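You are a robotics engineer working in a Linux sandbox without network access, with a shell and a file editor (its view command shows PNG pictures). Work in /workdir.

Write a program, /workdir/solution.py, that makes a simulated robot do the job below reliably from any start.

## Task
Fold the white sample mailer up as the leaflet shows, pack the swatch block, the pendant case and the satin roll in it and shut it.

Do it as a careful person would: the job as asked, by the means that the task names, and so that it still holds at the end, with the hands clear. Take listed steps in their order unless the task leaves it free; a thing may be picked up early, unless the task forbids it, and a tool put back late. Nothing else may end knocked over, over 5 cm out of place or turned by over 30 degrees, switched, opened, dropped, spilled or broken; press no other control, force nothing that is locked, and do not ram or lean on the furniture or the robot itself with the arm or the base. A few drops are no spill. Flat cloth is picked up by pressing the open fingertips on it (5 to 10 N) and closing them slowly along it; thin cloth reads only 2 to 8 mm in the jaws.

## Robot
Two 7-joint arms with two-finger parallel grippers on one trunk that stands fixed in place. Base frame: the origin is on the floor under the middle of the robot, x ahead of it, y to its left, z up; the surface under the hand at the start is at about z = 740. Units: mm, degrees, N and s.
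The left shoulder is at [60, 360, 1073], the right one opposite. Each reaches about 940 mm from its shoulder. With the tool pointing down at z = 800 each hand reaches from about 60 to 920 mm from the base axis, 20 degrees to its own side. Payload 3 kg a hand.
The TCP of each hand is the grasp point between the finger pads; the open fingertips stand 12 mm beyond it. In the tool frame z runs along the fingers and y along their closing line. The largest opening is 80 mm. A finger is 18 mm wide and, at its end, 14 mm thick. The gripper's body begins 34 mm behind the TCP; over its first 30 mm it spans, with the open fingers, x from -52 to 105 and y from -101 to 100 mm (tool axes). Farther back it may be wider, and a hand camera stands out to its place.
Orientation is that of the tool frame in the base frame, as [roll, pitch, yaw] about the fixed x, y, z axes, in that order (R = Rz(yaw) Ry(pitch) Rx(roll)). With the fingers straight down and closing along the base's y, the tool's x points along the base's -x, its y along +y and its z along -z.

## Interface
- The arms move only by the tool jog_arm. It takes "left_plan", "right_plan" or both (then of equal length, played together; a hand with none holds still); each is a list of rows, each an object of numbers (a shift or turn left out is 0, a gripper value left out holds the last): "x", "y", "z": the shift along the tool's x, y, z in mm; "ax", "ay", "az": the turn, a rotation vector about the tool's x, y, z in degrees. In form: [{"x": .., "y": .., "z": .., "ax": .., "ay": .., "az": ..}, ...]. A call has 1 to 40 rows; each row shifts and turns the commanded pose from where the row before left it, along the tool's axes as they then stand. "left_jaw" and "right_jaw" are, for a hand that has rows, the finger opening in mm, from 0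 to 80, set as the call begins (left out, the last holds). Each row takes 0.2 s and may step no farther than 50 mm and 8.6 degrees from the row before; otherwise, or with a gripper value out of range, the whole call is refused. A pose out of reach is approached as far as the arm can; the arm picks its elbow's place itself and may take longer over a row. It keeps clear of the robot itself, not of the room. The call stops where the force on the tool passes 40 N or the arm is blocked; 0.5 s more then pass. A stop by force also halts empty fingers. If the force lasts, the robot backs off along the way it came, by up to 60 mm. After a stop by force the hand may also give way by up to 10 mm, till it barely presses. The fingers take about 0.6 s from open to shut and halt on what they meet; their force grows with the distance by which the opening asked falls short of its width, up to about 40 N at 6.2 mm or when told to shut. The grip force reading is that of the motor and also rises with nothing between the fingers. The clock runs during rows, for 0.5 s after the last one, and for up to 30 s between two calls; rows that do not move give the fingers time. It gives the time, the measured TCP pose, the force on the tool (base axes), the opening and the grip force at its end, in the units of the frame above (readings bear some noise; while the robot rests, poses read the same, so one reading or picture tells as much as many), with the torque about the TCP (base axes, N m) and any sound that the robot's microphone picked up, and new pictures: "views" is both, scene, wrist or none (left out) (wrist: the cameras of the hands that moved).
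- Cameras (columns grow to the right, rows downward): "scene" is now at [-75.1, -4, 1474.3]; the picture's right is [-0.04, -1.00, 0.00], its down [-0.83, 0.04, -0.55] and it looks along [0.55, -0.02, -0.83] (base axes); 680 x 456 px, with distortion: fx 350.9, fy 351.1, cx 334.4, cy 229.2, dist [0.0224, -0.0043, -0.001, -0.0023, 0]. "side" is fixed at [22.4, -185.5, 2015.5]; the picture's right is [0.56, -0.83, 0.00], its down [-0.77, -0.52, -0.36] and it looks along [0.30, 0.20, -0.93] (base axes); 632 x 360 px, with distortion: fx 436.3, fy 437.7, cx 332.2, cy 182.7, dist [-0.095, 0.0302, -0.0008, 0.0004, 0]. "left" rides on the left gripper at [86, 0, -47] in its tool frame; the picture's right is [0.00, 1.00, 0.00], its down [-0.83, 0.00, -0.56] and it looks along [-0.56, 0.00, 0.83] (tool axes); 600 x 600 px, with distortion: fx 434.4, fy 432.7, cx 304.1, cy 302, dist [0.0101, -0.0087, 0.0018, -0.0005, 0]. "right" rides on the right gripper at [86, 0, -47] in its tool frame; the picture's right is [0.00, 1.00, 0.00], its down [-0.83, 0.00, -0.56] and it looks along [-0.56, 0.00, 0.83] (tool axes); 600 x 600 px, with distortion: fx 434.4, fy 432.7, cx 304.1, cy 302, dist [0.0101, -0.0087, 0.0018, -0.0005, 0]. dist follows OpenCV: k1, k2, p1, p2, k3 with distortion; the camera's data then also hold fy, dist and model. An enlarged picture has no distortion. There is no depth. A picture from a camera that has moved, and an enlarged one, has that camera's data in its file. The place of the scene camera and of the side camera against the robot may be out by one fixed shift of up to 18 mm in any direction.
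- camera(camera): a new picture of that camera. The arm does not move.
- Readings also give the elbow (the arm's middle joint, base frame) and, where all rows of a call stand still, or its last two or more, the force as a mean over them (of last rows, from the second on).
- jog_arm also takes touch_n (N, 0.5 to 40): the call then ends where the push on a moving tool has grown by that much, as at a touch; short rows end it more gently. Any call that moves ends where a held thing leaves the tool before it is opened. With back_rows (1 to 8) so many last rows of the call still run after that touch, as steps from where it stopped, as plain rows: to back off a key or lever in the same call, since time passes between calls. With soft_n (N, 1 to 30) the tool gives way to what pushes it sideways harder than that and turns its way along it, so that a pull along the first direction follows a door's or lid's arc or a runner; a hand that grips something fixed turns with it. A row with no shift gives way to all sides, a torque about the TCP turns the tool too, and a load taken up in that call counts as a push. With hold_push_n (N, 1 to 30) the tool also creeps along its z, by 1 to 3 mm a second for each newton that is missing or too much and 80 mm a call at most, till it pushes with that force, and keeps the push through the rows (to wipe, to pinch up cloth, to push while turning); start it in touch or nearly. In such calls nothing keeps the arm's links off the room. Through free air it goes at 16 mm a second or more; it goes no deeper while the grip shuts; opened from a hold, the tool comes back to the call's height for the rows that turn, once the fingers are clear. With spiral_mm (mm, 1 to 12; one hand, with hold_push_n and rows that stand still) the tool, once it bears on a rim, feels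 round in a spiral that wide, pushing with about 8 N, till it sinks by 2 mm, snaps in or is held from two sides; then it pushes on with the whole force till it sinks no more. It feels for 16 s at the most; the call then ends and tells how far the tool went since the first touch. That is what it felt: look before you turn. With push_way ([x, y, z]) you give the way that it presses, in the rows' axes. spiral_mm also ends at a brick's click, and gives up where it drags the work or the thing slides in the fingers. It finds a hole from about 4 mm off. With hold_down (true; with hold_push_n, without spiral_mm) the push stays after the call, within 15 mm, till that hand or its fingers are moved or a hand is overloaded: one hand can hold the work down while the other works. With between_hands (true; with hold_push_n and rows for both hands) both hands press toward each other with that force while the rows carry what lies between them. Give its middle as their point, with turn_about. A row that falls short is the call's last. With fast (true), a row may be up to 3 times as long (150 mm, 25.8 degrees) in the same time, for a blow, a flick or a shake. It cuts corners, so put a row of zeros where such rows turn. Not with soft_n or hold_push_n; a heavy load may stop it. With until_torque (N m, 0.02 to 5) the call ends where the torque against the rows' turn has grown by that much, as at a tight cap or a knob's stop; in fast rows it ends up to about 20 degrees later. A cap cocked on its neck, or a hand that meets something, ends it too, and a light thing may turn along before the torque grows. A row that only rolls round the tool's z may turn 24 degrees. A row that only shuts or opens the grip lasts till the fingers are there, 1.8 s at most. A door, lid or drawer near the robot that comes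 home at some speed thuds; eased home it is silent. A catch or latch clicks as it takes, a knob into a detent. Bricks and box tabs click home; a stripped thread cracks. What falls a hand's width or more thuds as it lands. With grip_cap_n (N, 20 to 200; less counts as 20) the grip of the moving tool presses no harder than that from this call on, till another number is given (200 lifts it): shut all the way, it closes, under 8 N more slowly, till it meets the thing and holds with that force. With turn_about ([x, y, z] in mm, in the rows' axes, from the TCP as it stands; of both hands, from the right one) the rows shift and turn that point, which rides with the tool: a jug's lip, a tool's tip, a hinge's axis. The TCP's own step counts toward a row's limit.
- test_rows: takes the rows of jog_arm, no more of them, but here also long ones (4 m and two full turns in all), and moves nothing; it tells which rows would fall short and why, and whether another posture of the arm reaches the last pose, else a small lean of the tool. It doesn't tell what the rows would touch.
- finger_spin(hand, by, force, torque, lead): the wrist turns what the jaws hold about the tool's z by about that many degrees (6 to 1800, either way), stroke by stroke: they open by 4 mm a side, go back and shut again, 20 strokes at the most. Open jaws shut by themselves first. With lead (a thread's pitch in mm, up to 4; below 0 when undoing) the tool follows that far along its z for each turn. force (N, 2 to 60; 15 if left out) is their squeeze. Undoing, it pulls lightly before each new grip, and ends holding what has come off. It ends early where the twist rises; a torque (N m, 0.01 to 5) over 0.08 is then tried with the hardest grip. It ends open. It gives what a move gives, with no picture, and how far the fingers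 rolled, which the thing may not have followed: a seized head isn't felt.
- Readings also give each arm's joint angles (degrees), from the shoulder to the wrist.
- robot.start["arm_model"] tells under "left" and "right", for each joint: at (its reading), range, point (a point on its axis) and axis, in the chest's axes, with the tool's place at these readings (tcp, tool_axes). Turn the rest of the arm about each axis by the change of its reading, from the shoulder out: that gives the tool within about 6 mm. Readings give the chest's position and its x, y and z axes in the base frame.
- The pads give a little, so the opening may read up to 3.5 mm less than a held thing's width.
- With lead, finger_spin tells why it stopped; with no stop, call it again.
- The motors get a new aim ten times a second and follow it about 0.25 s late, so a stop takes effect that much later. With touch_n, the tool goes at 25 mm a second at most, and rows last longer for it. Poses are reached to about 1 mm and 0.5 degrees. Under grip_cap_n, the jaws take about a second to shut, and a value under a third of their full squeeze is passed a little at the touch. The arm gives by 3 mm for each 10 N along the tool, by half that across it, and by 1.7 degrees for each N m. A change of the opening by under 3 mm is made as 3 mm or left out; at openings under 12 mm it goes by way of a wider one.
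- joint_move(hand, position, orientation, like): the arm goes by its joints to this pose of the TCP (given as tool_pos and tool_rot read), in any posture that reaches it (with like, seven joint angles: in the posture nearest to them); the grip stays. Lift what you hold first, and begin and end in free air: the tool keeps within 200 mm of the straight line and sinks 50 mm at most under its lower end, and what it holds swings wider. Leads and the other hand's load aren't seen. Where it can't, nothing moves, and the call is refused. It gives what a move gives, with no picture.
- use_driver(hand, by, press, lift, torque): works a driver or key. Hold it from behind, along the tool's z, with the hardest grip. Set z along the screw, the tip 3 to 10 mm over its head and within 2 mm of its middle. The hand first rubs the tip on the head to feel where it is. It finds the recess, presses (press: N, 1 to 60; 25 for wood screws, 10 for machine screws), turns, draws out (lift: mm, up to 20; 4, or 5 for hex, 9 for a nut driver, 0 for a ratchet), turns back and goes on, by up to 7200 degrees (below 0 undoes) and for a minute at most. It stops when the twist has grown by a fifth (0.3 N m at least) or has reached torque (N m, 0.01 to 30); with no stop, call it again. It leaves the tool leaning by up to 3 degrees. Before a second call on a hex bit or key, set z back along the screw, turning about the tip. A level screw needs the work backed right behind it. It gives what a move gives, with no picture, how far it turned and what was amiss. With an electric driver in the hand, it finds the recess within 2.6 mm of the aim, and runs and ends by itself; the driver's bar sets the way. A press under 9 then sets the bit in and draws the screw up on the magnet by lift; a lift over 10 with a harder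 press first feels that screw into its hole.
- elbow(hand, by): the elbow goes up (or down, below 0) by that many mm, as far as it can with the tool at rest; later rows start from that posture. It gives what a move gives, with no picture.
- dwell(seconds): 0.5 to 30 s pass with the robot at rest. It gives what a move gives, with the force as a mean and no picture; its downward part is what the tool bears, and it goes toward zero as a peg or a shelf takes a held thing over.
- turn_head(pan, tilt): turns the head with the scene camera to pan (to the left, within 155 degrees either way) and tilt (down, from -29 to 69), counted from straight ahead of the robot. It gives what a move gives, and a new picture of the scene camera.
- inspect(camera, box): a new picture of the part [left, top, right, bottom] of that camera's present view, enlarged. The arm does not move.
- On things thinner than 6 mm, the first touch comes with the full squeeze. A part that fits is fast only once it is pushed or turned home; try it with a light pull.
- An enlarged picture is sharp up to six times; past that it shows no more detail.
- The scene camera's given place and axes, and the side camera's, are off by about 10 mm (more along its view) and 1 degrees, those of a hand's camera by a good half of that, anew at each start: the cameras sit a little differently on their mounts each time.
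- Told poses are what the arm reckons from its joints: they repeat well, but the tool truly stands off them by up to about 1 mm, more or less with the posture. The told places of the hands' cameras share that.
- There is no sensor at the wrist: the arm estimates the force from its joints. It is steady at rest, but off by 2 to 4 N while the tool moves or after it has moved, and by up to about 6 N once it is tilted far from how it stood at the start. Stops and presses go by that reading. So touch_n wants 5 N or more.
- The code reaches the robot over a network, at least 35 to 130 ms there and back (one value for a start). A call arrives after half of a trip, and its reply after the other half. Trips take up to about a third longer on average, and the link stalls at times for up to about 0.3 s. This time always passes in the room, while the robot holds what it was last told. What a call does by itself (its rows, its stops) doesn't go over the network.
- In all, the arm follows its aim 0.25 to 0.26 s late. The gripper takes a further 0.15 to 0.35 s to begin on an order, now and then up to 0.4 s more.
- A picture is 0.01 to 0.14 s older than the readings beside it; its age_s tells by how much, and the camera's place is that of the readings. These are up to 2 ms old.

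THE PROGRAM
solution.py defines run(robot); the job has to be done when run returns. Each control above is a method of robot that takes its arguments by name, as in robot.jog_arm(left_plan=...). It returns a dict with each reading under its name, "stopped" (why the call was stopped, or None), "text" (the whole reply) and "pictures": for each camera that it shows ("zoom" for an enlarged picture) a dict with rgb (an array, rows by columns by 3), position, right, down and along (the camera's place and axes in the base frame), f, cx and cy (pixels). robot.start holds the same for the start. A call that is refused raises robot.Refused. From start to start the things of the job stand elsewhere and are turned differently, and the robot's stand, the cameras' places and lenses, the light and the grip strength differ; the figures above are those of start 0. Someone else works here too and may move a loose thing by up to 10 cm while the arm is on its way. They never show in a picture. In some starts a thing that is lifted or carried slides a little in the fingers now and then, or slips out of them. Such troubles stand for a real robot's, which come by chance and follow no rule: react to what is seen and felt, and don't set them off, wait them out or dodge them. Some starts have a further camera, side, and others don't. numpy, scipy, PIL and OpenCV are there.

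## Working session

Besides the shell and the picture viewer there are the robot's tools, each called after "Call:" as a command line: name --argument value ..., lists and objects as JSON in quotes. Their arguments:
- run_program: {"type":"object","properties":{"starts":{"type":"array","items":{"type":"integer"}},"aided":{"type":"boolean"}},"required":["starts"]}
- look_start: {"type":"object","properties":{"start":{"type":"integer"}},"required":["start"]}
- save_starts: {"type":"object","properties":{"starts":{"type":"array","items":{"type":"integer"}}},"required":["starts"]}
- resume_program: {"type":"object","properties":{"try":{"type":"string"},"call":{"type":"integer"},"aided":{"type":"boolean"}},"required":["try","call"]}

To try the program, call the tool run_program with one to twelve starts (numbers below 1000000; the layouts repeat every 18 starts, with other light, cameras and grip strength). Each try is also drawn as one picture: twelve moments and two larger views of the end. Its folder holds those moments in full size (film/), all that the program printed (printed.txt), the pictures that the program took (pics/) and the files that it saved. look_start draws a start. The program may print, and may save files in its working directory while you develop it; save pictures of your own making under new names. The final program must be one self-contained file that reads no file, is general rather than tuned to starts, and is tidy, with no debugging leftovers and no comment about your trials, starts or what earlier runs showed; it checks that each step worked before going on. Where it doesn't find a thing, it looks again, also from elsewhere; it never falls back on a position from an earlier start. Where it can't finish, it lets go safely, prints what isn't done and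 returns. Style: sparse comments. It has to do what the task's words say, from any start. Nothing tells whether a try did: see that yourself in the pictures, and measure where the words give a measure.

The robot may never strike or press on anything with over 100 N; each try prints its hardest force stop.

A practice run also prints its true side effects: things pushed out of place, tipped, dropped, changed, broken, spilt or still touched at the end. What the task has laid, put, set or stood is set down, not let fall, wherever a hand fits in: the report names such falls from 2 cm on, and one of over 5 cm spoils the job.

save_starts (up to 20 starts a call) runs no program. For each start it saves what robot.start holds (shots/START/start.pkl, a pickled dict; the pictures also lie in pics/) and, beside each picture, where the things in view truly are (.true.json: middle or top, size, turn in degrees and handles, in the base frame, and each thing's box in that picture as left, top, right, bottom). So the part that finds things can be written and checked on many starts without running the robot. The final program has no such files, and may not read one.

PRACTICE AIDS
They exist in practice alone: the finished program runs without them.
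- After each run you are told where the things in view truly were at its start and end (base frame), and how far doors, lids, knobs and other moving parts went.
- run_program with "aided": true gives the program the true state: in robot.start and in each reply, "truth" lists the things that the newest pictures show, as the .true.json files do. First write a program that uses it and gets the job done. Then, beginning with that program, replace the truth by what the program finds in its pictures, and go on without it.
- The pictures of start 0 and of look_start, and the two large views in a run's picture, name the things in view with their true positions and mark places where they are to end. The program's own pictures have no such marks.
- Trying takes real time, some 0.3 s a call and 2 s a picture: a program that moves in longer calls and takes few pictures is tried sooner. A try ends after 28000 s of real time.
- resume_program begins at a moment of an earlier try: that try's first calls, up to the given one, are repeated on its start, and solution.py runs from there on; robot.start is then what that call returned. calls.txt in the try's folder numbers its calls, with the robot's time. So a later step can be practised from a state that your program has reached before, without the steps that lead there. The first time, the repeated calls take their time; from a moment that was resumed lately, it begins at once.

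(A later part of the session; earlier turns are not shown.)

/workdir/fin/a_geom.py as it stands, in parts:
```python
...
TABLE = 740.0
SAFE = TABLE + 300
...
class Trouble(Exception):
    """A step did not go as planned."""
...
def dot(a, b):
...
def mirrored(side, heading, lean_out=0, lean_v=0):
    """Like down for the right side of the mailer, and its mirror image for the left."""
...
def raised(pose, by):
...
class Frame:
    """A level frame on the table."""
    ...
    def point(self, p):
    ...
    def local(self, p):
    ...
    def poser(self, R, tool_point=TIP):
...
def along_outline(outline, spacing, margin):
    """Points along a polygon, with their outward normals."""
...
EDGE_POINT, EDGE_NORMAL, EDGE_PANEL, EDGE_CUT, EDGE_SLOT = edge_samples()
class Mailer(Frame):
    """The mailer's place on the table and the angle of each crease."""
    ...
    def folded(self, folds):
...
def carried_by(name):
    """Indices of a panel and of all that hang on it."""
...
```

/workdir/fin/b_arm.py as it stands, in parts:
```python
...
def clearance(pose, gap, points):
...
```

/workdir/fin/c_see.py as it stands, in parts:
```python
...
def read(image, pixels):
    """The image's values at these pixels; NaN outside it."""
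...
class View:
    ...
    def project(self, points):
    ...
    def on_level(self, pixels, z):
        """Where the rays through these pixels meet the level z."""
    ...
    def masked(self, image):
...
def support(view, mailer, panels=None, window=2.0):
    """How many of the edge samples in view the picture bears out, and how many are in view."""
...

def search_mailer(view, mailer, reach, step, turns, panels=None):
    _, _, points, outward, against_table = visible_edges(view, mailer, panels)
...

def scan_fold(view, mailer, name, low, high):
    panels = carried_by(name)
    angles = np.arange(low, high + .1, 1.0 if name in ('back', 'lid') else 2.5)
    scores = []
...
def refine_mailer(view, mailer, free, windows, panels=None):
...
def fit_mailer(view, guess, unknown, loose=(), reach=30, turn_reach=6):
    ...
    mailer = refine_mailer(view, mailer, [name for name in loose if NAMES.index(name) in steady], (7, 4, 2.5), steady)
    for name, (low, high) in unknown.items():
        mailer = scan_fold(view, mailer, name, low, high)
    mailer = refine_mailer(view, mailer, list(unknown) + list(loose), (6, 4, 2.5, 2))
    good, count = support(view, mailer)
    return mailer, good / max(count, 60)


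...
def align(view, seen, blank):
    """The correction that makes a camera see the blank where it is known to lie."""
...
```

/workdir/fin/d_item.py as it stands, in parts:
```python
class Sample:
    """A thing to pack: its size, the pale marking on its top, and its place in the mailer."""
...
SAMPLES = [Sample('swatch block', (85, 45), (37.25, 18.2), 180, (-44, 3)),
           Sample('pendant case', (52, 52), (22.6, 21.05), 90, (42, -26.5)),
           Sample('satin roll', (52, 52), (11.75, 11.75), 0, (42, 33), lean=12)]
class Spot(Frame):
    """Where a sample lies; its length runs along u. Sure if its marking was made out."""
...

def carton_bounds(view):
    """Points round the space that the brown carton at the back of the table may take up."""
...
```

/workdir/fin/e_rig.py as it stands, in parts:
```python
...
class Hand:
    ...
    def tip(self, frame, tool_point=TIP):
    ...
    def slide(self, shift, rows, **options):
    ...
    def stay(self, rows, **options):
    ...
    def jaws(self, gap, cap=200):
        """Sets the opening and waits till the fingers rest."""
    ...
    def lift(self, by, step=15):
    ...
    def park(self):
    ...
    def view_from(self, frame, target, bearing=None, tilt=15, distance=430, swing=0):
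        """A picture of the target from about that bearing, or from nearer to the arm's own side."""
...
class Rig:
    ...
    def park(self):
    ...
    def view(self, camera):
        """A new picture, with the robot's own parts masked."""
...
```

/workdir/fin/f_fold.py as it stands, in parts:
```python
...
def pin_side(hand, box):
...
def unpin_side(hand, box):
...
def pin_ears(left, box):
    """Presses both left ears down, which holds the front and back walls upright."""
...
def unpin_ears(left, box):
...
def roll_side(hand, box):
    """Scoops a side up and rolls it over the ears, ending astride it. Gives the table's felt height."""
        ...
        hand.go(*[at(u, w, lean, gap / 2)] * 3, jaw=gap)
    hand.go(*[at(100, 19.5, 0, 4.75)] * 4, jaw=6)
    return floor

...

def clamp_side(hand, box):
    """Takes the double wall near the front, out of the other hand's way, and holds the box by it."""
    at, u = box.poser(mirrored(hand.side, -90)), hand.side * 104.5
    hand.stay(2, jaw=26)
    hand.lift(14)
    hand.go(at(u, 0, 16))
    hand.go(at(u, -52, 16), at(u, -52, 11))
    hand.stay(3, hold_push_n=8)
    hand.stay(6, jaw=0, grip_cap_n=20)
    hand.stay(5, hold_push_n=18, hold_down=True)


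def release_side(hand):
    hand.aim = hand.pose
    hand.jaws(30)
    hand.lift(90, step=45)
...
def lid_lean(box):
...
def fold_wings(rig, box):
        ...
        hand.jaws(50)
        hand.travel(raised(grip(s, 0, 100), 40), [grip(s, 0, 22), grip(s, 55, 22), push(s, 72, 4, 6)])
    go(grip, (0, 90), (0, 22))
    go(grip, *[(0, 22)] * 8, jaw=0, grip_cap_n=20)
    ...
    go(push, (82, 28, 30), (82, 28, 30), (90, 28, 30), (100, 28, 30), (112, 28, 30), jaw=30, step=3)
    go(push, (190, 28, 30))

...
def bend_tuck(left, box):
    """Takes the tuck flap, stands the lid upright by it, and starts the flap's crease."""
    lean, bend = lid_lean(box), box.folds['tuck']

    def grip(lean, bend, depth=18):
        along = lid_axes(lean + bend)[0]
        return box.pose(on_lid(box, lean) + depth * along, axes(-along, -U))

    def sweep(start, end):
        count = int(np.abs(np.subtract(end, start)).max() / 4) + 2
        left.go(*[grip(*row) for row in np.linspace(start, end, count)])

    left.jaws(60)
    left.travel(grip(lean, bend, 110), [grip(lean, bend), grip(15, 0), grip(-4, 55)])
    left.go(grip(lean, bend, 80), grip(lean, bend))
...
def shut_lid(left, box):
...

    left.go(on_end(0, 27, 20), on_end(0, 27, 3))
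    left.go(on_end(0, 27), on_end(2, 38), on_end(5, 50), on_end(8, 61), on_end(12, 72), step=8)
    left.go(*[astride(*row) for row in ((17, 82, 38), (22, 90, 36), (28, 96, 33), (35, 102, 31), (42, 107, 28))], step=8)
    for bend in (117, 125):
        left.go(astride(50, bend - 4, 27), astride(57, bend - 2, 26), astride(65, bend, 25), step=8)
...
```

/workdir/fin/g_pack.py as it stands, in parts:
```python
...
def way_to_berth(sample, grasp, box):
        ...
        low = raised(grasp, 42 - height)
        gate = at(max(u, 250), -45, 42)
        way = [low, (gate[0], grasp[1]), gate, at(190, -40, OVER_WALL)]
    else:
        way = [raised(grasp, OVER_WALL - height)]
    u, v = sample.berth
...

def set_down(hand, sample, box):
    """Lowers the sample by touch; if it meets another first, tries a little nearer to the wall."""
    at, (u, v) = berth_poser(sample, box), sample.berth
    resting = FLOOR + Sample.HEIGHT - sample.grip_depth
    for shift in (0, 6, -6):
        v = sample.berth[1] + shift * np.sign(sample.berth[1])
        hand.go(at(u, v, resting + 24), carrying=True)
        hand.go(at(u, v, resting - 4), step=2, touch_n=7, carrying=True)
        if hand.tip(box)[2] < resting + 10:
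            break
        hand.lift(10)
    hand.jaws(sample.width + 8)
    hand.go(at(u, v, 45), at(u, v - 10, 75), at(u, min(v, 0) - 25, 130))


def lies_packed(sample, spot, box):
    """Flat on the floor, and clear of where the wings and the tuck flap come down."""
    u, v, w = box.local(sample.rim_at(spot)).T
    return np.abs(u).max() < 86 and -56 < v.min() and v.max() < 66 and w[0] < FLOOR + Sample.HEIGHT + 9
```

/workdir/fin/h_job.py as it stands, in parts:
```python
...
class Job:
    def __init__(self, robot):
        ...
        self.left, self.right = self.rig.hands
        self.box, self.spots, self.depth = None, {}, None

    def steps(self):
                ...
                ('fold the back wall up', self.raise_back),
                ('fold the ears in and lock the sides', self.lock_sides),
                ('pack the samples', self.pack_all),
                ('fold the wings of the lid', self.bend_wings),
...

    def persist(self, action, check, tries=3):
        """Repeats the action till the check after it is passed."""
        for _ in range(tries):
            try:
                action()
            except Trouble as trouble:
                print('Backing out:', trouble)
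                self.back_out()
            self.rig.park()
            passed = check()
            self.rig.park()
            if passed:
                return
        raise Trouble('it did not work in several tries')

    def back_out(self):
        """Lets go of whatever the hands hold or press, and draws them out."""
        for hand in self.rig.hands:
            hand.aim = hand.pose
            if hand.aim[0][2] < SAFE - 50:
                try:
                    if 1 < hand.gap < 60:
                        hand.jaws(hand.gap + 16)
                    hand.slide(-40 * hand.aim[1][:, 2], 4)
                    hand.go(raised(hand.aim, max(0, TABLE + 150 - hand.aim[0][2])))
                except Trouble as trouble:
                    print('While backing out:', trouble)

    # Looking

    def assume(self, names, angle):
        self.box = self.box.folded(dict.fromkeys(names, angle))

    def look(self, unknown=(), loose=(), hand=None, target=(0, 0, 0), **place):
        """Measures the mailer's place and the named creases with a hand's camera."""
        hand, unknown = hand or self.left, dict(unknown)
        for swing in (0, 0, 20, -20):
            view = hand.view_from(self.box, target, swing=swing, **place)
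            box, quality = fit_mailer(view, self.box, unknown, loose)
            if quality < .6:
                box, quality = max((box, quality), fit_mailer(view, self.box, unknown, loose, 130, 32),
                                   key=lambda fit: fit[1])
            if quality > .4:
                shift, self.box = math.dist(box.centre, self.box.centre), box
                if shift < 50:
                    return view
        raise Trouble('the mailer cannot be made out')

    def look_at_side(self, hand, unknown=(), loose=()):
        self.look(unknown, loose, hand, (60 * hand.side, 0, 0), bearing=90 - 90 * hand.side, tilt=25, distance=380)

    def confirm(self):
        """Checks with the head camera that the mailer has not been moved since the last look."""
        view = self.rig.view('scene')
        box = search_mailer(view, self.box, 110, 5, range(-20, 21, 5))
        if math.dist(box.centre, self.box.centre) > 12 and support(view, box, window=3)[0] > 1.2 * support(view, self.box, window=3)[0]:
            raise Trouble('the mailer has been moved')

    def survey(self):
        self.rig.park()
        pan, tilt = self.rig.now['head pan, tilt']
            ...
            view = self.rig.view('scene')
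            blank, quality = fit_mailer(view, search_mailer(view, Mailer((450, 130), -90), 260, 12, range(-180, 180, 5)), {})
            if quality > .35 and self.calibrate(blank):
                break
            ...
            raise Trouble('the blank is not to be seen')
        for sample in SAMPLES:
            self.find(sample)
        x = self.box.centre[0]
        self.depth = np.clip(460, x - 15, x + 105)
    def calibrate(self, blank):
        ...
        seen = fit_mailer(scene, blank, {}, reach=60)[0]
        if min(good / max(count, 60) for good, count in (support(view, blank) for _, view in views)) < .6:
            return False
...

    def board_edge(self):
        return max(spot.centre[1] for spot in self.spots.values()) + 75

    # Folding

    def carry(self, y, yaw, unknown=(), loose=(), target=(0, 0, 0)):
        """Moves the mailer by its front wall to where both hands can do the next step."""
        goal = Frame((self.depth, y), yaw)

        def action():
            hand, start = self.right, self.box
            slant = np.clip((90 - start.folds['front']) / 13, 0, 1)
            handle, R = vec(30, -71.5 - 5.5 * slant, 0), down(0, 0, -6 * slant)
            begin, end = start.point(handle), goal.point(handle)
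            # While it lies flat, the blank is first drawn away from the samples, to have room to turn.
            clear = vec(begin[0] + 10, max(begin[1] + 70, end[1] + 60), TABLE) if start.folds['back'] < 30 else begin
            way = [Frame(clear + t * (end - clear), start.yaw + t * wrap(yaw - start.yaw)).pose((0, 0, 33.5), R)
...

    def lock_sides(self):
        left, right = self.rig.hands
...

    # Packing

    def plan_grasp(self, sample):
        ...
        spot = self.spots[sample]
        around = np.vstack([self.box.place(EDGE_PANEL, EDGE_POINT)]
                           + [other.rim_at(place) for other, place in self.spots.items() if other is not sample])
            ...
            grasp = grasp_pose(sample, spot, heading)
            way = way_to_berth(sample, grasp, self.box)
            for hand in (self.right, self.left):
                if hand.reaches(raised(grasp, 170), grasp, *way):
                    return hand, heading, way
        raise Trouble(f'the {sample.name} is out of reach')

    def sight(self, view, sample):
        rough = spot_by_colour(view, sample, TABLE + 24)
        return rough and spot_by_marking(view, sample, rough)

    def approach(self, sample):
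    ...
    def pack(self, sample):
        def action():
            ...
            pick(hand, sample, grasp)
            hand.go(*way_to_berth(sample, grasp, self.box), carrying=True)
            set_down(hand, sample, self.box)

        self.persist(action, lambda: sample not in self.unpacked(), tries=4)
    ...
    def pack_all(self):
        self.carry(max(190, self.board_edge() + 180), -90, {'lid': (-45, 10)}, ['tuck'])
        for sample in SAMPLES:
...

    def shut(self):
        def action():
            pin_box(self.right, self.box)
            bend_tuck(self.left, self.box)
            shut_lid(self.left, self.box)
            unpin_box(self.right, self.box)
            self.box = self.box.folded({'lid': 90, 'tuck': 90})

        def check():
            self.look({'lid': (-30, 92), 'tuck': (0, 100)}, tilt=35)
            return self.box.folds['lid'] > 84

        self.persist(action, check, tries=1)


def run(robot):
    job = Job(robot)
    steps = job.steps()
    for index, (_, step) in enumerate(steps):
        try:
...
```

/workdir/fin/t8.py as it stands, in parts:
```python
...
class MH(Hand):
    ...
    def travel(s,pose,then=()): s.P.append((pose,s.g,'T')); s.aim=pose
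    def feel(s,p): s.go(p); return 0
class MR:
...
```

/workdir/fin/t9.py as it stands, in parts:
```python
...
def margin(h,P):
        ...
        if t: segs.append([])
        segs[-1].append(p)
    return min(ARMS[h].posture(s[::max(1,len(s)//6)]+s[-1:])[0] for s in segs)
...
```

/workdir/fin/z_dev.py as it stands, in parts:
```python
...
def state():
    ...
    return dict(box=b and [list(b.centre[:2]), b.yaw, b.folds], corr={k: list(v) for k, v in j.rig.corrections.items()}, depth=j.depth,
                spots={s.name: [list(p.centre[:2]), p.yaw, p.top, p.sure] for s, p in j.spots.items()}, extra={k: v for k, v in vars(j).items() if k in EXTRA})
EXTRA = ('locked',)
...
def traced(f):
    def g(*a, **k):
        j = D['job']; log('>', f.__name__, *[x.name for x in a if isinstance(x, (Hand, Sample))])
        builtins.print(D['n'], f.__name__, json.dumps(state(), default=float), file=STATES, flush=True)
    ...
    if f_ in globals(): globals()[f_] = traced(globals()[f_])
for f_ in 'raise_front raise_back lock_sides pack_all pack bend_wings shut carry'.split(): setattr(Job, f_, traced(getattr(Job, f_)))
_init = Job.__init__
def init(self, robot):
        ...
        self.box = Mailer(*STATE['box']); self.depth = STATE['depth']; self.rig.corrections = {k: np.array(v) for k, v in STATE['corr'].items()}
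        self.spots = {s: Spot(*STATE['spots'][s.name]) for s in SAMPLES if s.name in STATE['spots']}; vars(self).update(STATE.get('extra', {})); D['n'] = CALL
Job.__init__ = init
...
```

```bash
cd /workdir/fin; sed -i 's/        segs\[-1\].append(p)/        if segs: segs[-1].append(p)/' t9.py; python3 - <<'E'
s=open('t8.py').read()
s=s.replace("    def feel(s,p)","    def jaws(s,g,cap=0): s.g=g; return 3\n    def feel(s,p)")
open('t8.py','w').write(s)
E
export OMP_NUM_THREADS=1; (python3 t9.py a > /tmp/a.txt &) ; timeout 560 python3 t9.py b > /tmp/b.txt; cat /tmp/a.txt /tmp/b.txt
```

```text
400 200 -90: earsL 4/39 earsR 30 roll 9/34 carry 58 berth 48
400 300 -90: earsL 6/54 earsR 39 roll 10/49 carry 53 berth 29
400 350 -90: earsL 8/53 earsR 43 roll 13/48 carry 45 berth -21
460 200 -90: earsL 13/47 earsR 37 roll 19/43 carry 61 berth 43
460 300 -90: earsL 15/54 earsR 43 roll 21/50 carry 49 berth -2
460 350 -90: earsL 17/49 earsR 43 roll 23/43 carry 40 berth -48
530 200 -90: earsL 25/57 earsR 43 roll 32/54 carry 56 berth 34
530 300 -90: earsL 27/48 earsR 42 roll 34/42 carry 42 berth -22
530 350 -90: earsL 29/42 earsR 36 roll 36/34 carry 30 berth -64
460 350 -100: earsL 21/51 earsR 43 roll 27/44 carry 37 berth -51
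460 350 -80: earsL 14/46 earsR 41 roll 19/41 carry 41 berth -27
360 190 -90: wings 11/16 shut 4/27 carry 52 berth 48
360 190 -105: wings 17/6 shut 1/20 carry 55 berth 34
360 190 -120: wings 23/-251 shut -28/-106 carry 60 berth 22
360 270 -90: wings 11/20 shut -55/39 carry 59 berth 40
360 270 -105: wings 18/7 shut -123/23 carry 56 berth 35
360 270 -120: wings 25/4 shut -157/23 carry 54 berth 24
360 340 -90: wings 15/27 shut -150/49 carry 49 berth 1
360 340 -105: wings 22/9 shut -203/29 carry 46 berth 2
360 340 -120: wings 28/0 shut -170/25 carry 42 berth 0
410 190 -90: wings 19/19 shut 11/33 carry 57 berth 49
410 190 -105: wings 25/12 shut 8/28 carry 60 berth 39
410 190 -120: wings 32/5 shut 5/3 carry 61 berth 27
410 270 -90: wings 19/24 shut 4/43 carry 56 berth 36
410 270 -105: wings 26/11 shut 1/31 carry 54 berth 34
410 270 -120: wings 33/6 shut -3/26 carry 51 berth 27
410 340 -90: wings 23/25 shut -2/52 carry 46 berth -16
410 340 -105: wings 30/13 shut -30/38 carry 43 berth -20
410 340 -120: wings 37/1 shut -28/27 carry 38 berth -11
460 190 -90: wings 27/24 shut 18/39 carry 62 berth 45
460 190 -105: wings 34/18 shut 15/35 carry 60 berth 44
460 190 -120: wings 41/11 shut 10/17 carry 58 berth 31
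460 270 -90: wings 28/31 shut 12/49 carry 53 berth 28
460 270 -105: wings 35/17 shut 8/40 carry 50 berth 26
460 270 -120: wings 42/11 shut 8/23 carry 47 berth 25
460 340 -90: wings 31/19 shut 8/54 carry 42 berth -39
460 340 -105: wings 38/14 shut 7/41 carry 38 berth -42
460 340 -120: wings 38/9 shut 6/32 carry 31 berth -44
520 190 -90: wings 38/35 shut 27/48 carry 58 berth 37
520 190 -105: wings 44/22 shut 25/42 carry 56 berth 36
520 190 -120: wings 28/13 shut 13/25 carry 54 berth 35
520 270 -90: wings 38/25 shut 22/56 carry 48 berth -1
520 270 -105: wings 45/23 shut 12/48 carry 45 berth -17
520 270 -120: wings -367/13 shut -20/31 carry 42 berth 2
520 340 -90: wings 41/-69 shut 19/50 carry 35 berth -55
520 340 -105: wings 37/8 shut -25/44 carry 9 berth -55
520 340 -120: wings -1936/14 shut -0/34 carry -14 berth -56
```

```bash
cd /workdir/fin; cat > t10.py <<'E'
import json
exec(open('/workdir/fin/tv.py').read())
for f in ('e_rig','f_fold','g_pack'): exec(open(f'/workdir/fin/{f}.py').read())
ims=[]
for n in range(18):
    S=pickle.load(open(f'/workdir/shots/{n}/start.pkl','rb')); T={t['name']:t for t in (lambda j:j if isinstance(j,list) else j['things'])(json.load(open(f'/workdir/shots/{n}/pics/000_scene.true.json')))}
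    v=mkview(S['pictures']['scene'],S,'scene'); m=T['white sample mailer']; true=Mailer(m['centre'],m['yaw'])
    seen=fit_mailer(v,true,{},reach=60)[0]; align(v,seen,true)
    C=carton_bounds(v); C=C[C[:,0]<9000]; o=f'{n} blank {true.centre[:2]} '
    k=np.argmin(C[:,0]-C[:,1]); o+=f'corner {C[k,:2].round()} '
    for s in SAMPLES:
        if s.name not in T: o+=' -'; continue
        t=T[s.name]; sp=Spot(t['centre'],t['yaw'],t['centre'][2]+9,True)
        cl=[clearance(grasp_pose(s,sp,sp.yaw+h),s.width+16,C) for h in range(0,360,s.symmetry or 90)]
        o+=f" | {s.name[:3]} d{np.linalg.norm(C[:,:2]-sp.centre[:2],axis=1).min():.0f} "+','.join('%.0f'%c for c in cl)
    print(o)
E
python3 t10.py
```

```text
0 blank [375.  82.] corner [ 678. -161.]  | swa d129 26,26 | pen d214 112,104,112,161 | sat d299 192,171,196,257
1 blank [381.  93.] corner [ 542. -231.]  | swa d259 161,161 | pen d188 89,115,89,90 | sat d123 75,47,34,18
2 blank [439. 222.] corner [569. -48.]  | swa d149 69,50 | pen d194 122,92,90,92 | sat d239 170,126,130,147
3 blank [355.  95.] corner [ 644. -159.]  | swa d146 37,88 | pen d124 14,19,69,19 | sat d103 0,2,60,0
4 blank [510. 163.] corner [763. -67.]  | swa d279 180,180 | pen d208 109,136,109,109 | sat d142 70,67,36,38
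5 blank [424. 171.] corner [ 639. -152.]  | swa d216 156,108 | pen d242 187,137,132,137 | sat d268 221,156,144,167
6 blank [379. 141.] corner [ 626. -203.]  | swa d107 9,9 | pen d190 88,80,88,137 | sat d274 171,147,172,233
7 blank [420. 278.] corner [643. -32.]  | swa d291 191,191 | pen d222 128,135,128,129 | sat d154 42,79,64,44
8 blank [387. 131.] corner [ 608. -222.]  | swa d128 30,30 | pen d209 105,99,105,155 | sat d293 184,165,190,250
9 blank [466.  50.] corner [ 694. -288.]  | swa d292 189,189 | pen d207 103,152,103,97 | sat d122 17,81,20,0
10 blank [397.  76.] corner [ 543. -251.]  | swa d194 89,138 | pen d176 66,73,122,73 | sat d160 33,58,118,52
11 blank [411. 187.] corner [ 656. -109.]  | swa d115 11,11 | pen d200 99,91,99,148 | sat d285 181,157,183,244
12 blank [392.  53.] corner [ 637. -229.]  | swa d266 192,163 | pen d222 140,124,124,124 | sat d177 110,82,61,63
13 blank [392. 124.] corner [ 546. -322.]  | swa d144 91,34 | pen d171 116,72,75,72 | sat d227 148,129,119,161
14 blank [397. 158.] corner [694. -11.]  | swa d281 177,177 | pen d198 94,144,94,88 | sat d115 14,73,7,0
15 blank [325.  29.] corner [ 656. -175.]  | swa d343 239,239 | pen d262 157,207,157,152 | sat d180 79,136,68,54
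16 blank [457. 211.] corner [ 727. -116.]  | swa d270 160,216 | pen d266 157,164,213,164 | sat d262 135,160,221,158
17 blank [546. 253.] corner [ 779. -110.]  | swa d273 164,217 | pen d254 143,150,199,150 | sat d235 109,133,193,125
```

```bash
cd /workdir/fin; python3 - <<'E'
s=open('d_item.py').read()
a=s.index('def carton_bounds')
s=s[:a]+'''def carton_bounds(view, blank):
    """Points round the space that the brown carton at the back of the table may take up."""
    colour = np.log(cv2.GaussianBlur(view.rgb, (0, 0), 1.5) + 6)
    on_blank = view.project(blank.point([(u, v, 3) for u in range(-90, 91, 15) for v in range(-60, 241, 30)]))
    white = [np.nanmedian(read(view.masked(colour[..., k]), on_blank)) for k in range(3)]
    red, green, blue = np.moveaxis(colour - white, -1, 0)
    mask = (red - green > .07) & (2 * green - red - blue > .02) & (red - blue > .3) & (view.hidden == 0)
    mask = cv2.morphologyEx(mask.astype(np.uint8), cv2.MORPH_OPEN, np.ones((5, 5), np.uint8))
    points = [np.full((1, 3), 9999.0)]
    for contour in cv2.findContours(mask, cv2.RETR_EXTERNAL, cv2.CHAIN_APPROX_SIMPLE)[0]:
        outline = view.on_level(contour[:, 0], TABLE)[:, :2].astype(np.float32)
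        if cv2.contourArea(contour) > 500 and outline[:, 0].min() > 400 and np.abs(outline[:, 1]).min() < 500:
            foot = along_outline(cv2.convexHull(outline)[:, 0], 12, 0)[0]
            points += [np.c_[foot, np.full(len(foot), TABLE + w)] for w in range(10, 240, 25)]
    return np.vstack(points)


'''
open('d_item.py','w').write(s)
E
cat > t10.py <<'E'
import json
exec(open('/workdir/fin/tv.py').read())
ims=[]
for n in range(18):
    S=pickle.load(open(f'/workdir/shots/{n}/start.pkl','rb')); T={t['name']:t for t in (lambda j:j if isinstance(j,list) else j['things'])(json.load(open(f'/workdir/shots/{n}/pics/000_scene.true.json')))}
    v=mkview(S['pictures']['scene'],S,'scene'); m=T['white sample mailer']; true=Mailer(m['centre'],m['yaw'])
    seen=fit_mailer(v,true,{},reach=60)[0]; align(v,seen,true)
    C=carton_bounds(v,true); C=C[C[:,2]==750]; im=v.rgb.clip(0,255).astype(np.uint8)
    for p in v.project(C-10*W): cv2.circle(im,tuple(int(x) for x in p),1,(255,0,0),-1)
    ims.append(im[0:240,300:600])
show(ims,6)
E
python3 t10.py
```

```text
(no output)
```

View /workdir/pics/a.png

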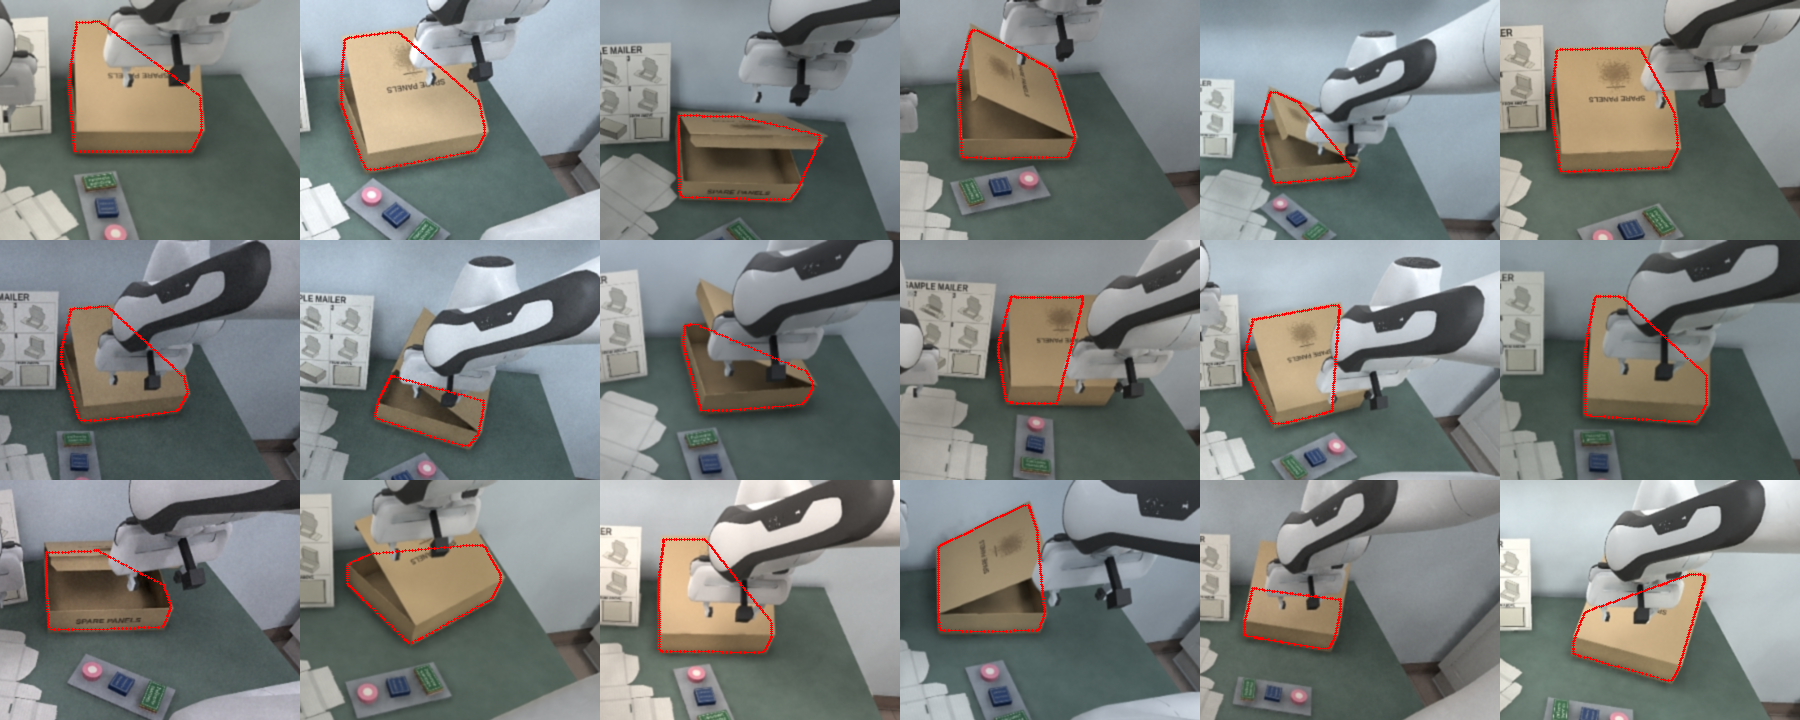

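```bash
cd /workdir/fin; python3 - <<'E'
def sub(f,a,b):
    s=open(f).read(); assert s.count(a)==1,(f,a,s.count(a)); open(f,'w').write(s.replace(a,b))
def cut(f,a,b,new):
    s=open(f).read(); i=s.index(a); j=s.index(b,i) if b else len(s); open(f,'w').write(s[:i]+new+s[j:])
sub('c_see.py','''def scan_fold(view, mailer, name, low, high):
    panels = carried_by(name)
''','''def scan_fold(view, mailer, name, low, high, doubtful=()):
    panels = list(set(carried_by(name)).difference(*map(carried_by, doubtful)))
''')
sub('c_see.py','''    for name, (low, high) in unknown.items():
        mailer = scan_fold(view, mailer, name, low, high)
    mailer = refine_mailer(view, mailer, list(unknown) + list(loose), (6, 4, 2.5, 2))
    good, count = support(view, mailer)
    return mailer, good / max(count, 60)
''','''    fits = []
    for trust_guess in (True, False) if len(unknown) > 1 else (True,):
        fit, pending = mailer, list(unknown)
        while pending:
            name = pending.pop(0)
            fit = scan_fold(view, fit, name, *unknown[name], () if trust_guess else pending)
        fits.append(refine_mailer(view, fit, list(unknown) + list(loose), (6, 4, 2.5, 2)))
    best = max(fits, key=lambda fit: np.dot(support(view, fit), (1, -.35)))
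    return best, quality(view, best)
''')
sub('c_see.py','''def search_mailer(''','''def quality(view, mailer):
    good, count = support(view, mailer)
    return good / max(count, 60)


def search_mailer(''')
sub('f_fold.py','''def clamp_side(hand, box):
    """Takes the double wall near the front, out of the other hand's way, and holds the box by it."""
    at, u = box.poser(mirrored(hand.side, -90)), hand.side * 104.5
    hand.stay(2, jaw=26)
    hand.lift(14)
    hand.go(at(u, 0, 16))
    hand.go(at(u, -52, 16), at(u, -52, 11))
    hand.stay(3, hold_push_n=8)
    hand.stay(6, jaw=0, grip_cap_n=20)
    hand.stay(5, hold_push_n=18, hold_down=True)
''','''def clamp_side(hand, box):
    """Takes the double wall near the front, out of the other hand's way, and holds the box by it."""
    def at(w):
        return box.pose((hand.side * 104.5, -52, w), mirrored(hand.side, -90))

    hand.jaws(30)
    hand.travel(at(70), [at(11)])
    if hand.go(at(14), step=5, touch_n=10):
        raise Trouble('something is in the way of taking the side wall')
    hand.go(at(11))
    hand.stay(3, hold_push_n=8)
    if not 7 < hand.jaws(0, cap=20) < 12:
        raise Trouble('the side wall is not between the fingers')
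    hand.stay(5, hold_push_n=18, hold_down=True)
''')
sub('f_fold.py','''    hand.go(*[at(100, 19.5, 0, 4.75)] * 4, jaw=6)
''','''    hand.go(*[at(100, 19.5, 0, 4.75)] * 6, jaw=6)
    if not 7.5 < hand.gap < 14:
        raise Trouble(f'the {hand.name} side is not rolled over its ears')
''')
sub('f_fold.py','raised(grip(s, 0, 100), 40)','raised(grip(s, 0, 68), 40)')
sub('f_fold.py','go(grip, (0, 90), (0, 22))','go(grip, (0, 68), (0, 22))')
sub('f_fold.py','go(push, (190, 28, 30))','go(push, (165, 28, 30))')
sub('f_fold.py','''    left.go(on_end(0, 27, 20), on_end(0, 27, 3))
    left.go(on_end(0, 27), on_end(2, 38), on_end(5, 50), on_end(8, 61), on_end(12, 72), step=8)
    left.go(*[astride(*row) for row in ((17, 82, 38), (22, 90, 36), (28, 96, 33), (35, 102, 31), (42, 107, 28))], step=8)
''','''    lean, bend = lid_lean(box), box.folds['tuck']
    way = [(17, 82, 38), (22, 90, 36), (28, 96, 33), (35, 102, 31), (42, 107, 28)]
    left.jaws(gap)
    if lean + bend < 70:
        left.travel(on_end(lean, bend, 40), [on_end(lean, bend), astride(*way[0]), on_top(90, 2)])
        left.go(on_end(lean, bend, 3))
        left.go(*[on_end(*row) for row in np.linspace((lean, bend), (max(12, lean + 3), 72), 5)], step=8)
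    else:
        left.travel(raised(astride(lean, bend, 36), 50), [astride(lean, bend, 36), on_top(90, 2)])
        left.go(*[astride(*row) for row in np.linspace((lean, bend, 36), (lean + 4, max(bend, 90), 34), 4)], step=8)
    left.go(*[astride(*row) for row in way if row[0] > lean + 4] or [left.aim], step=8)
''')
sub('g_pack.py','at(max(u, 250), -45, 42)','at(np.clip(u, 250, 330), -45, 42)')
cut('g_pack.py','def set_down','def lies_packed','''def set_down(hand, sample, box):
    """Lowers the sample by touch; if it meets another first, tries a little farther along."""
    at, u = berth_poser(sample, box), sample.berth[0]
    resting = FLOOR + Sample.HEIGHT - sample.grip_depth
    for shift in (0, 6, -6):
        v = sample.berth[1] + shift * np.sign(sample.berth[1])
        hand.go(at(u, v, resting + 24), carrying=True)
        hand.go(at(u, v, resting - 4), step=2, touch_n=7, carrying=True)
        if hand.tip(box)[2] < resting + 10:
            hand.jaws(sample.width + 8)
            hand.go(at(u, v, 45), at(u, v - 10, 75), at(u, min(v, 0) - 25, 130))
            return
        hand.lift(10)
    raise Trouble(f'there is no room for the {sample.name}')


def put_back(hand, sample, grasp, way):
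    """Takes a sample that is still in the fingers back to where it came from."""
    hand.aim = hand.pose
    if abs(hand.gap - sample.width + 1) < 5:
        nearest = min(range(len(way)), key=lambda k: math.dist(way[k][0], hand.aim[0]))
        hand.go(*way[nearest::-1], raised(grasp, 12), carrying=True)
        hand.go(raised(grasp, -4), step=2, touch_n=7, carrying=True)


''')
f='h_job.py'
sub(f,"self.box, self.spots, self.depth = None, {}, None","self.box, self.spots, self.carton, self.depth = None, {}, None, None")
sub(f,"""                ('fold the ears in and lock the sides', self.lock_sides),
""","""                ('fold the ears in and lock the right side', self.lock_right),
                ('lock the left side', self.lock_left),
""")
cut(f,'    def persist','    # Looking','''    def persist(self, action, check, tries=3):
        """Repeats the action till the check after it is passed."""
        for _ in range(tries):
            try:
                action()
                self.rig.park()
            except Trouble as trouble:
                print('Backing out:', trouble)
                self.back_out()
            passed = check()
            self.rig.park()
            if passed:
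                return
        raise Trouble('it did not work in several tries')

    def back_out(self):
        """Lets go of whatever the hands hold or press, and draws them out."""
        for hand in self.rig.hands:
            try:
                hand.aim = hand.pose
                if hand.aim[0][2] < SAFE - 50:
                    if 1 < hand.gap < 60:
                        hand.jaws(hand.gap + 16)
                    hand.slide(-40 * hand.aim[1][:, 2], 4)
            except Trouble as trouble:
                print('While letting go:', trouble)
        for hand in sorted(self.rig.hands * 2, key=lambda hand: -hand.aim[0][2]):
            try:
                hand.park()
            except Trouble as trouble:
                print('While parking:', trouble)

''')
cut(f,'    def look(','    def look_at_side','''    def look(self, unknown=(), loose=(), hand=None, target=(0, 0, 0), **place):
        """Measures the mailer's place and the named creases with a hand's camera."""
        hand, unknown = hand or self.left, dict(unknown)
        for swing in (0, 0, 20, -20):
            try:
                view = hand.view_from(self.box, target, swing=swing, **place)
            except Trouble:
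                place = {}
                continue
            box, fit = fit_mailer(view, self.box, unknown, loose)
            if fit < .6:
                box, fit = max((box, fit), fit_mailer(view, self.box, unknown, loose, 130, 32), key=lambda f: f[1])
            if fit > .4:
                shift, self.box = math.dist(box.centre, self.box.centre), box
                if shift < 50:
                    return view
        raise Trouble('the mailer cannot be made out')

''')
cut(f,'    def confirm','    def survey','''    def confirm(self):
        """Checks with the head camera that the mailer has not been moved since the last look."""
        view = self.rig.view('scene')
        box = search_mailer(view, self.box, 110, 5, range(-20, 21, 5))
        there, here = (support(view, place, window=3)[0] for place in (box, self.box))
        if math.dist(box.centre, self.box.centre) > 12 and there > 1.2 * here:
            raise Trouble('the mailer has been moved')

''')
sub(f,"""            blank, quality = fit_mailer(view, search_mailer(view, Mailer((450, 130), -90), 260, 12, range(-180, 180, 5)), {})
            if quality > .35 and""","""            rough = search_mailer(view, Mailer((450, 130), -90), 260, 12, range(-180, 180, 5))
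            blank, fit = fit_mailer(view, rough, {})
            if fit > .35 and""")
sub(f,"""        for sample in SAMPLES:
            self.find(sample)
        x =""","""        self.carton = carton_bounds(self.rig.view('scene'), self.box)
        for sample in SAMPLES:
            self.find(sample)
        x =""")
sub(f,"min(good / max(count, 60) for good, count in (support(view, blank) for _, view in views)) < .6","min(quality(view, blank) for _, view in views) < .6")
cut(f,'    def board_edge','    def carry','''    # Folding

    def station(self, width, farthest, most_turn, room):
        """A y and yaw for the mailer: beside the samples, and with room (u, v) before the carton."""
        def cost(place):
            u, v, _ = Frame((self.depth, place[0]), place[1]).local(self.carton).T
            return 20 * max(0, np.minimum(room[0] - u, room[1] - v).max()) + place[0] - 4 * place[1]

        nearest = np.clip(max(spot.centre[1] for spot in self.spots.values()) + 75 + width, 200, farthest)
        return min(((y, -90 - more) for y in np.arange(nearest, farthest + 1, 10) for more in range(0, most_turn + 1, 5)),
                   key=cost)

''')
cut(f,'    def lock_sides','    # Packing','''    def lock(self, hand, prepare):
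        """Rolls a side over its ears and seats its tabs, once the other hand holds the mailer."""
        outer, roof, inner = WALLS[hand.name]

        def action():
            hold_off = prepare()
            floor = roll_side(hand, self.box)
            self.assume(WALLS[hand.name] + EARS[hand.name] + ['front', 'back'], 89)
            self.assume(['lid'], -20)
            hold_off()
            seat_side(hand, self.box, floor)
            release_side(hand)

        def check():
            self.look_at_side(hand, {'back': (50, 92), 'front': (55, 92), 'lid': (-45, 10), outer: (0, 92),
                                     roof: (0, 92), inner: (0, 110)}, ['tuck'])
            return self.box.folds[outer] > 84

        self.persist(action, check)

    def lock_right(self):
        left, right = self.rig.hands

        def prepare():
            pin_side(right, self.box)
            self.look_at_side(left, loose=['back', 'front', 'lid', 'tuck'])
            if math.dist(right.tip(self.box), (135, 0, 3)) > 20:
                raise Trouble('the mailer has been moved')
            self.tuck_ears(left, {'front': (55, 90), 'back': (40, 80)}, ['lid', 'tuck'])
            pin_ears(left, self.box)
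            unpin_side(right, self.box)
            self.box = self.box.folded({'front': 90, 'back': 90, 'lid': -33} | dict.fromkeys(EARS['left'], 102))
            self.look_at_side(right, {'front': (55, 92), 'back': (50, 92), 'lid': (-45, 10)}, ['tuck'])
            if min(self.box.folds['front'], self.box.folds['back']) < 82:
                raise Trouble('an ear has slipped from under the fingers')
            self.assume(['front', 'back'], 90)
            self.tuck_ears(right, {}, ['lid', 'tuck'])
            self.assume(EARS['left'], 88)
            return lambda: unpin_ears(left, self.box)

        self.carry(*self.station(275, 350, 10, (355, 215)), {'back': (45, 80)}, ['front', 'lid', 'tuck'])
        self.lock(right, prepare)

    def lock_left(self):
        left, right = self.rig.hands

        def prepare():
            clamp_side(right, self.box)
            self.look_at_side(left, {'lid': (-45, 10)} | dict.fromkeys(EARS['left'], (0, 130)), ['tuck'])
            self.tuck_ears(left, {}, ['lid', 'tuck'])
            return lambda: None

        self.lock(left, prepare)

''')
sub(f,"np.vstack([self.box.place(EDGE_PANEL, EDGE_POINT)]","np.vstack([self.box.place(EDGE_PANEL, EDGE_POINT), self.carton]")
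sub(f,"""            hand.go(*way_to_berth(sample, grasp, self.box), carrying=True)
            set_down(hand, sample, self.box)
""","""            way = way_to_berth(sample, grasp, self.box)
            try:
                hand.go(*way[:-4], carrying=True)
                self.confirm()
                hand.go(*way[-4:], carrying=True)
                set_down(hand, sample, self.box)
            except Trouble:
                put_back(hand, sample, grasp, way)
                raise
""")
sub('g_pack.py',"way = [raised(grasp, OVER_WALL - height)]","way = [raised(grasp, 42 - height), raised(grasp, OVER_WALL - height)]")
sub(f,"self.carry(max(190, self.board_edge() + 180), -90, {'lid': (-45, 10)}, ['tuck'])","self.carry(*self.station(180, 270, 30, (470, 215)), {'lid': (-45, 10)}, ['tuck'])")
cut(f,'    def shut(self)','def run(','''    def shut(self):
        def action():
            pin_box(self.right, self.box)
            if self.box.folds['tuck'] < 18:
                bend_tuck(self.left, self.box)
                self.box = self.box.folded({'lid': 90 - self.box.folds['back'], 'tuck': 27})
            self.look({'lid': (-30, 80), 'tuck': (0, 100)}, bearing=180, tilt=45, distance=380, target=(0, 30, 100))
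            shut_lid(self.left, self.box)
            unpin_box(self.right, self.box)
            self.assume(['lid', 'tuck'], 90)

        def check():
            self.look({'lid': (-30, 92), 'tuck': (0, 100)}, bearing=180, tilt=45, distance=380)
            return self.box.folds['lid'] > 84

        self.persist(action, check)


''')
# dev harness
sub('z_dev.py',"for f_ in 'raise_front raise_back lock_sides","for f_ in 'raise_front raise_back lock_right lock_left")
sub('z_dev.py',"extra={k: v for k, v in vars(j).items() if k in EXTRA})","carton=None if j.carton is None else j.carton[j.carton[:, 2] == 750, :2].round().tolist())")
sub('z_dev.py',"vars(self).update(STATE.get('extra', {})); D['n'] = CALL","D['n'] = CALL; self.carton = np.array([(*p, TABLE + w) for p in STATE.get('carton') or [(9999, 9999)] for w in range(10, 240, 25)])")
sub('z_dev.py',"log('>', f.__name__, *[x.name for x in a if isinstance(x, (Hand, Sample))])","log('>', f.__name__, *[x.name for x in a if isinstance(x, (Hand, Sample))], *[round(x) for x in a if isinstance(x, (int, float))])")
E
grep -n "hold_off\|def lock" h_job.py; ./mk run=081_start9 at=shut; tail -3 ../runs/081_start9/states.txt | cut -c1-100
```

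```text
229:    def lock(self, hand, prepare):
234:            hold_off = prepare()
238:            hold_off()
249:    def lock_right(self):
272:    def lock_left(self):
resume 081_start9 373
373 pin_box {"box": [[459.26927672244824, 196.96845617157788], -91.30439037051478, {"base": 0.0, "fr
379 bend_tuck {"box": [[459.26927672244824, 196.96845617157788], -91.30439037051478, {"base": 0.0, "
390 shut_lid {"box": [[459.26927672244824, 196.96845617157788], -91.30439037051478, {"base": 0.0, "f
```

```bash
cd /workdir/fin; cat > ed.py <<'E'
def sub(f,a,b):
    s=open(f).read(); assert s.count(a)==1,(f,a,s.count(a)); open(f,'w').write(s.replace(a,b))
def cut(f,a,b,new):
    s=open(f).read(); i=s.index(a); j=s.index(b,i) if b else len(s); open(f,'w').write(s[:i]+new+s[j:])
E
python3 - <<'E'
from ed import *
f='h_job.py'
cut(f,'    def lock(self','    # Packing','''    def locked(self, hand):
        outer, roof, inner = WALLS[hand.name]
        self.look_at_side(hand, {'back': (50, 92), 'front': (55, 92), 'lid': (-45, 10),
                                 outer: (0, 92), roof: (0, 92), inner: (0, 110)}, ['tuck'])
        if self.box.folds[outer] < 84:
            return False
        self.assume(WALLS[hand.name] + EARS[hand.name], 90)
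        return True

    def lock_right(self):
        left, right = self.rig.hands

        def action():
            pin_side(right, self.box)
            self.look_at_side(left, loose=['back', 'front', 'lid', 'tuck'])
            if math.dist(right.tip(self.box), (135, 0, 3)) > 20:
                raise Trouble('the mailer has been moved')
            self.tuck_ears(left, {'front': (55, 90), 'back': (40, 80)}, ['lid', 'tuck'])
            pin_ears(left, self.box)
            unpin_side(right, self.box)
            self.box = self.box.folded({'front': 90, 'back': 90, 'lid': -33} | dict.fromkeys(EARS['left'], 102))
            self.look_at_side(right, {'front': (55, 92), 'back': (50, 92), 'lid': (-45, 10)}, ['tuck'])
            if min(self.box.folds['front'], self.box.folds['back']) < 82:
                raise Trouble('an ear has slipped from under the fingers')
            self.assume(['front', 'back'], 90)
            self.tuck_ears(right, {}, ['lid', 'tuck'])
            floor = roll_side(right, self.box)
            unpin_ears(left, self.box)
            seat_side(right, self.box, floor)
            release_side(right)
            self.assume(WALLS['right'] + EARS['right'] + EARS['left'] + ['front', 'back'], 89)
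            self.assume(['lid'], -20)

        self.carry(*self.station(275, 350, 10, (355, 215)), {'back': (45, 80)}, ['front', 'lid', 'tuck'])
        self.persist(action, lambda: self.locked(right))

    def lock_left(self):
        left, right = self.rig.hands

        def action():
            clamp_side(right, self.box)
            self.look_at_side(left, dict.fromkeys(EARS['left'], (0, 130)), ['lid', 'tuck'])
            self.tuck_ears(left, {}, ['lid', 'tuck'])
            seat_side(left, self.box, roll_side(left, self.box))
            release_side(left)
            left.park()
            release_side(right)
            self.assume(WALLS['left'] + ['front', 'back'], 89)

        self.persist(action, lambda: self.locked(left))

''')
sub(f,"""            self.look({'lid': (-30, 80), 'tuck': (0, 100)}, bearing=180, tilt=45, distance=380, target=(0, 30, 100))
""","")
E
./mk run=081_start9 at=shut; cat >> ../solution.py <<'E'
CALL=404
def run(robot):
    j=Job(robot); j.box=j.box.folded({'lid':90,'tuck':90})
    j.look({'lid': (-30, 92), 'tuck': (0, 100)}, bearing=180, tilt=45, distance=380); j.rig.park()
    watch(j.left)
    j.shut()
E
python3 - <<'E'
s=open('/workdir/solution.py').read(); open('/workdir/solution.py','w').write(s+open('/workdir/fin/x_common.py').read())
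E
```

```text
resume 081_start9 373
```

Call:
resume_program --try "081_start9" --call 404 --aided true

```text
start 9: the program ran to its end; ended at 822 s after 41 calls; force stops 2, the hardest at 44 N; side effects: none; picture: runs/092_start9/film.png
truly, at the start (base frame, mm): white sample mailer middle [466.0, 50.0, 741.0], turned -101.0 degrees; swatch block middle [398.0, -305.0, 758.0], turned 80.0 degrees; white sample mailer inside top [470.0, 50.0, 743.0], turned -101.0 degrees; pendant case middle [481.0, -324.0, 758.0], turned 73.0 degrees; satin roll middle [564.0, -344.0, 758.0], turned 77.0 degrees; white sample mailer back wall middle [562.0, 32.0, 741.0], turned to -0.0 degrees (shut 90.0, open 0.0); white sample mailer left outer wall middle [491.0, 183.0, 741.0], turned to 0.0 degrees (shut 90.0, open 0.0); white sample mailer front wall middle [370.0, 68.0, 741.0], turned to 0.0 degrees (shut 90.0, open 0.0); white sample mailer left wall top middle [496.0, 212.0, 741.0], turned to 0.0 degrees (shut 90.0, open 0.0); sample board middle [481.0, -324.0, 744.0], turned 77.0 degrees; white sample mailer left back ear middle [586.0, 167.0, 741.0], turned to 0.0 degrees (shut 90.0, open 0.0); white sample mailer left front ear middle [396.0, 203.0, 741.0], turned to -0.0 degrees (shut 90.0, open 0.0); white sample mailer left inner wall middle [501.0, 241.0, 741.0], turned to 0.0 degrees (shut 90.0, open 0.0); white sample mailer right outer wall middle [441.0, -82.0, 741.0], turned to 0.0 degrees (shut 90.0, open 0.0); white sample mailer lid middle [657.0, 15.0, 741.0], turned to 0.0 degrees (shut 90.0, open 0.0); white sample mailer right back ear middle [536.0, -102.0, 741.0], turned to 0.0 degrees (shut 90.0, open 0.0)
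truly, at the end (base frame, mm): white sample mailer middle [477.0, 201.0, 741.0], turned -90.0 degrees; swatch block middle [474.0, 243.0, 752.0], turned 2.0 degrees; white sample mailer inside top [481.0, 201.0, 743.0], turned -90.0 degrees; pendant case middle [442.0, 159.0, 752.0], turned 89.0 degrees; satin roll middle [505.0, 158.0, 752.0], turned 97.0 degrees; sample board middle [481.0, -324.0, 744.0], turned 77.0 degrees; white sample mailer left lid wing middle [483.0, 297.0, 835.0], turned to 92.6 degrees (shut 90.0, open 0.0); white sample mailer left wall top middle [476.0, 306.0, 795.0], turned to 90.2 degrees (shut 90.0, open 0.0); white sample mailer tuck flap middle [429.0, 201.0, 894.0], turned to 54.8 degrees (shut 90.0, open 0.0); white sample mailer left outer wall middle [476.0, 309.0, 768.0], turned to 89.5 degrees (shut 90.0, open 0.0); white sample mailer left inner wall middle [476.0, 302.0, 768.0], turned to 89.0 degrees (shut 90.0, open 0.0)
truly, parts that move: white sample mailer back wall turns from 90 (shut) to 0 (open) degrees: -0 at the start, -0 to 91.4 on the way, 91.4 at the end; white sample mailer left outer wall turns from 90 (shut) to 0 (open) degrees: 0 at the start, 0 to 89.5 on the way, 89.5 at the end; white sample mailer front wall turns from 90 (shut) to 0 (open) degrees: 0 at the start, 0 to 90.6 on the way, 90.4 at the end; white sample mailer left wall top turns from 90 (shut) to 0 (open) degrees: 0 at the start, 0 to 90.8 on the way, 90.2 at the end; white sample mailer left back ear turns from 90 (shut) to 0 (open) degrees: 0 at the start, 0 to 0 on the way, 0 at the end; white sample mailer left front ear turns from 90 (shut) to 0 (open) degrees: -0 at the start, -0 to -0 on the way, -0 at the end; white sample mailer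 left inner wall turns from 90 (shut) to 0 (open) degrees: 0 at the start, 0 to 89 on the way, 89 at the end; white sample mailer right outer wall turns from 90 (shut) to 0 (open) degrees: 0 at the start, 0 to 90.5 on the way, 89.6 at the end
Backing out: stopped in row 4 (left hand): the force on the tool passed its limit at 40 N (the readings are from after the stop); the commanded pose is now the measured one
```

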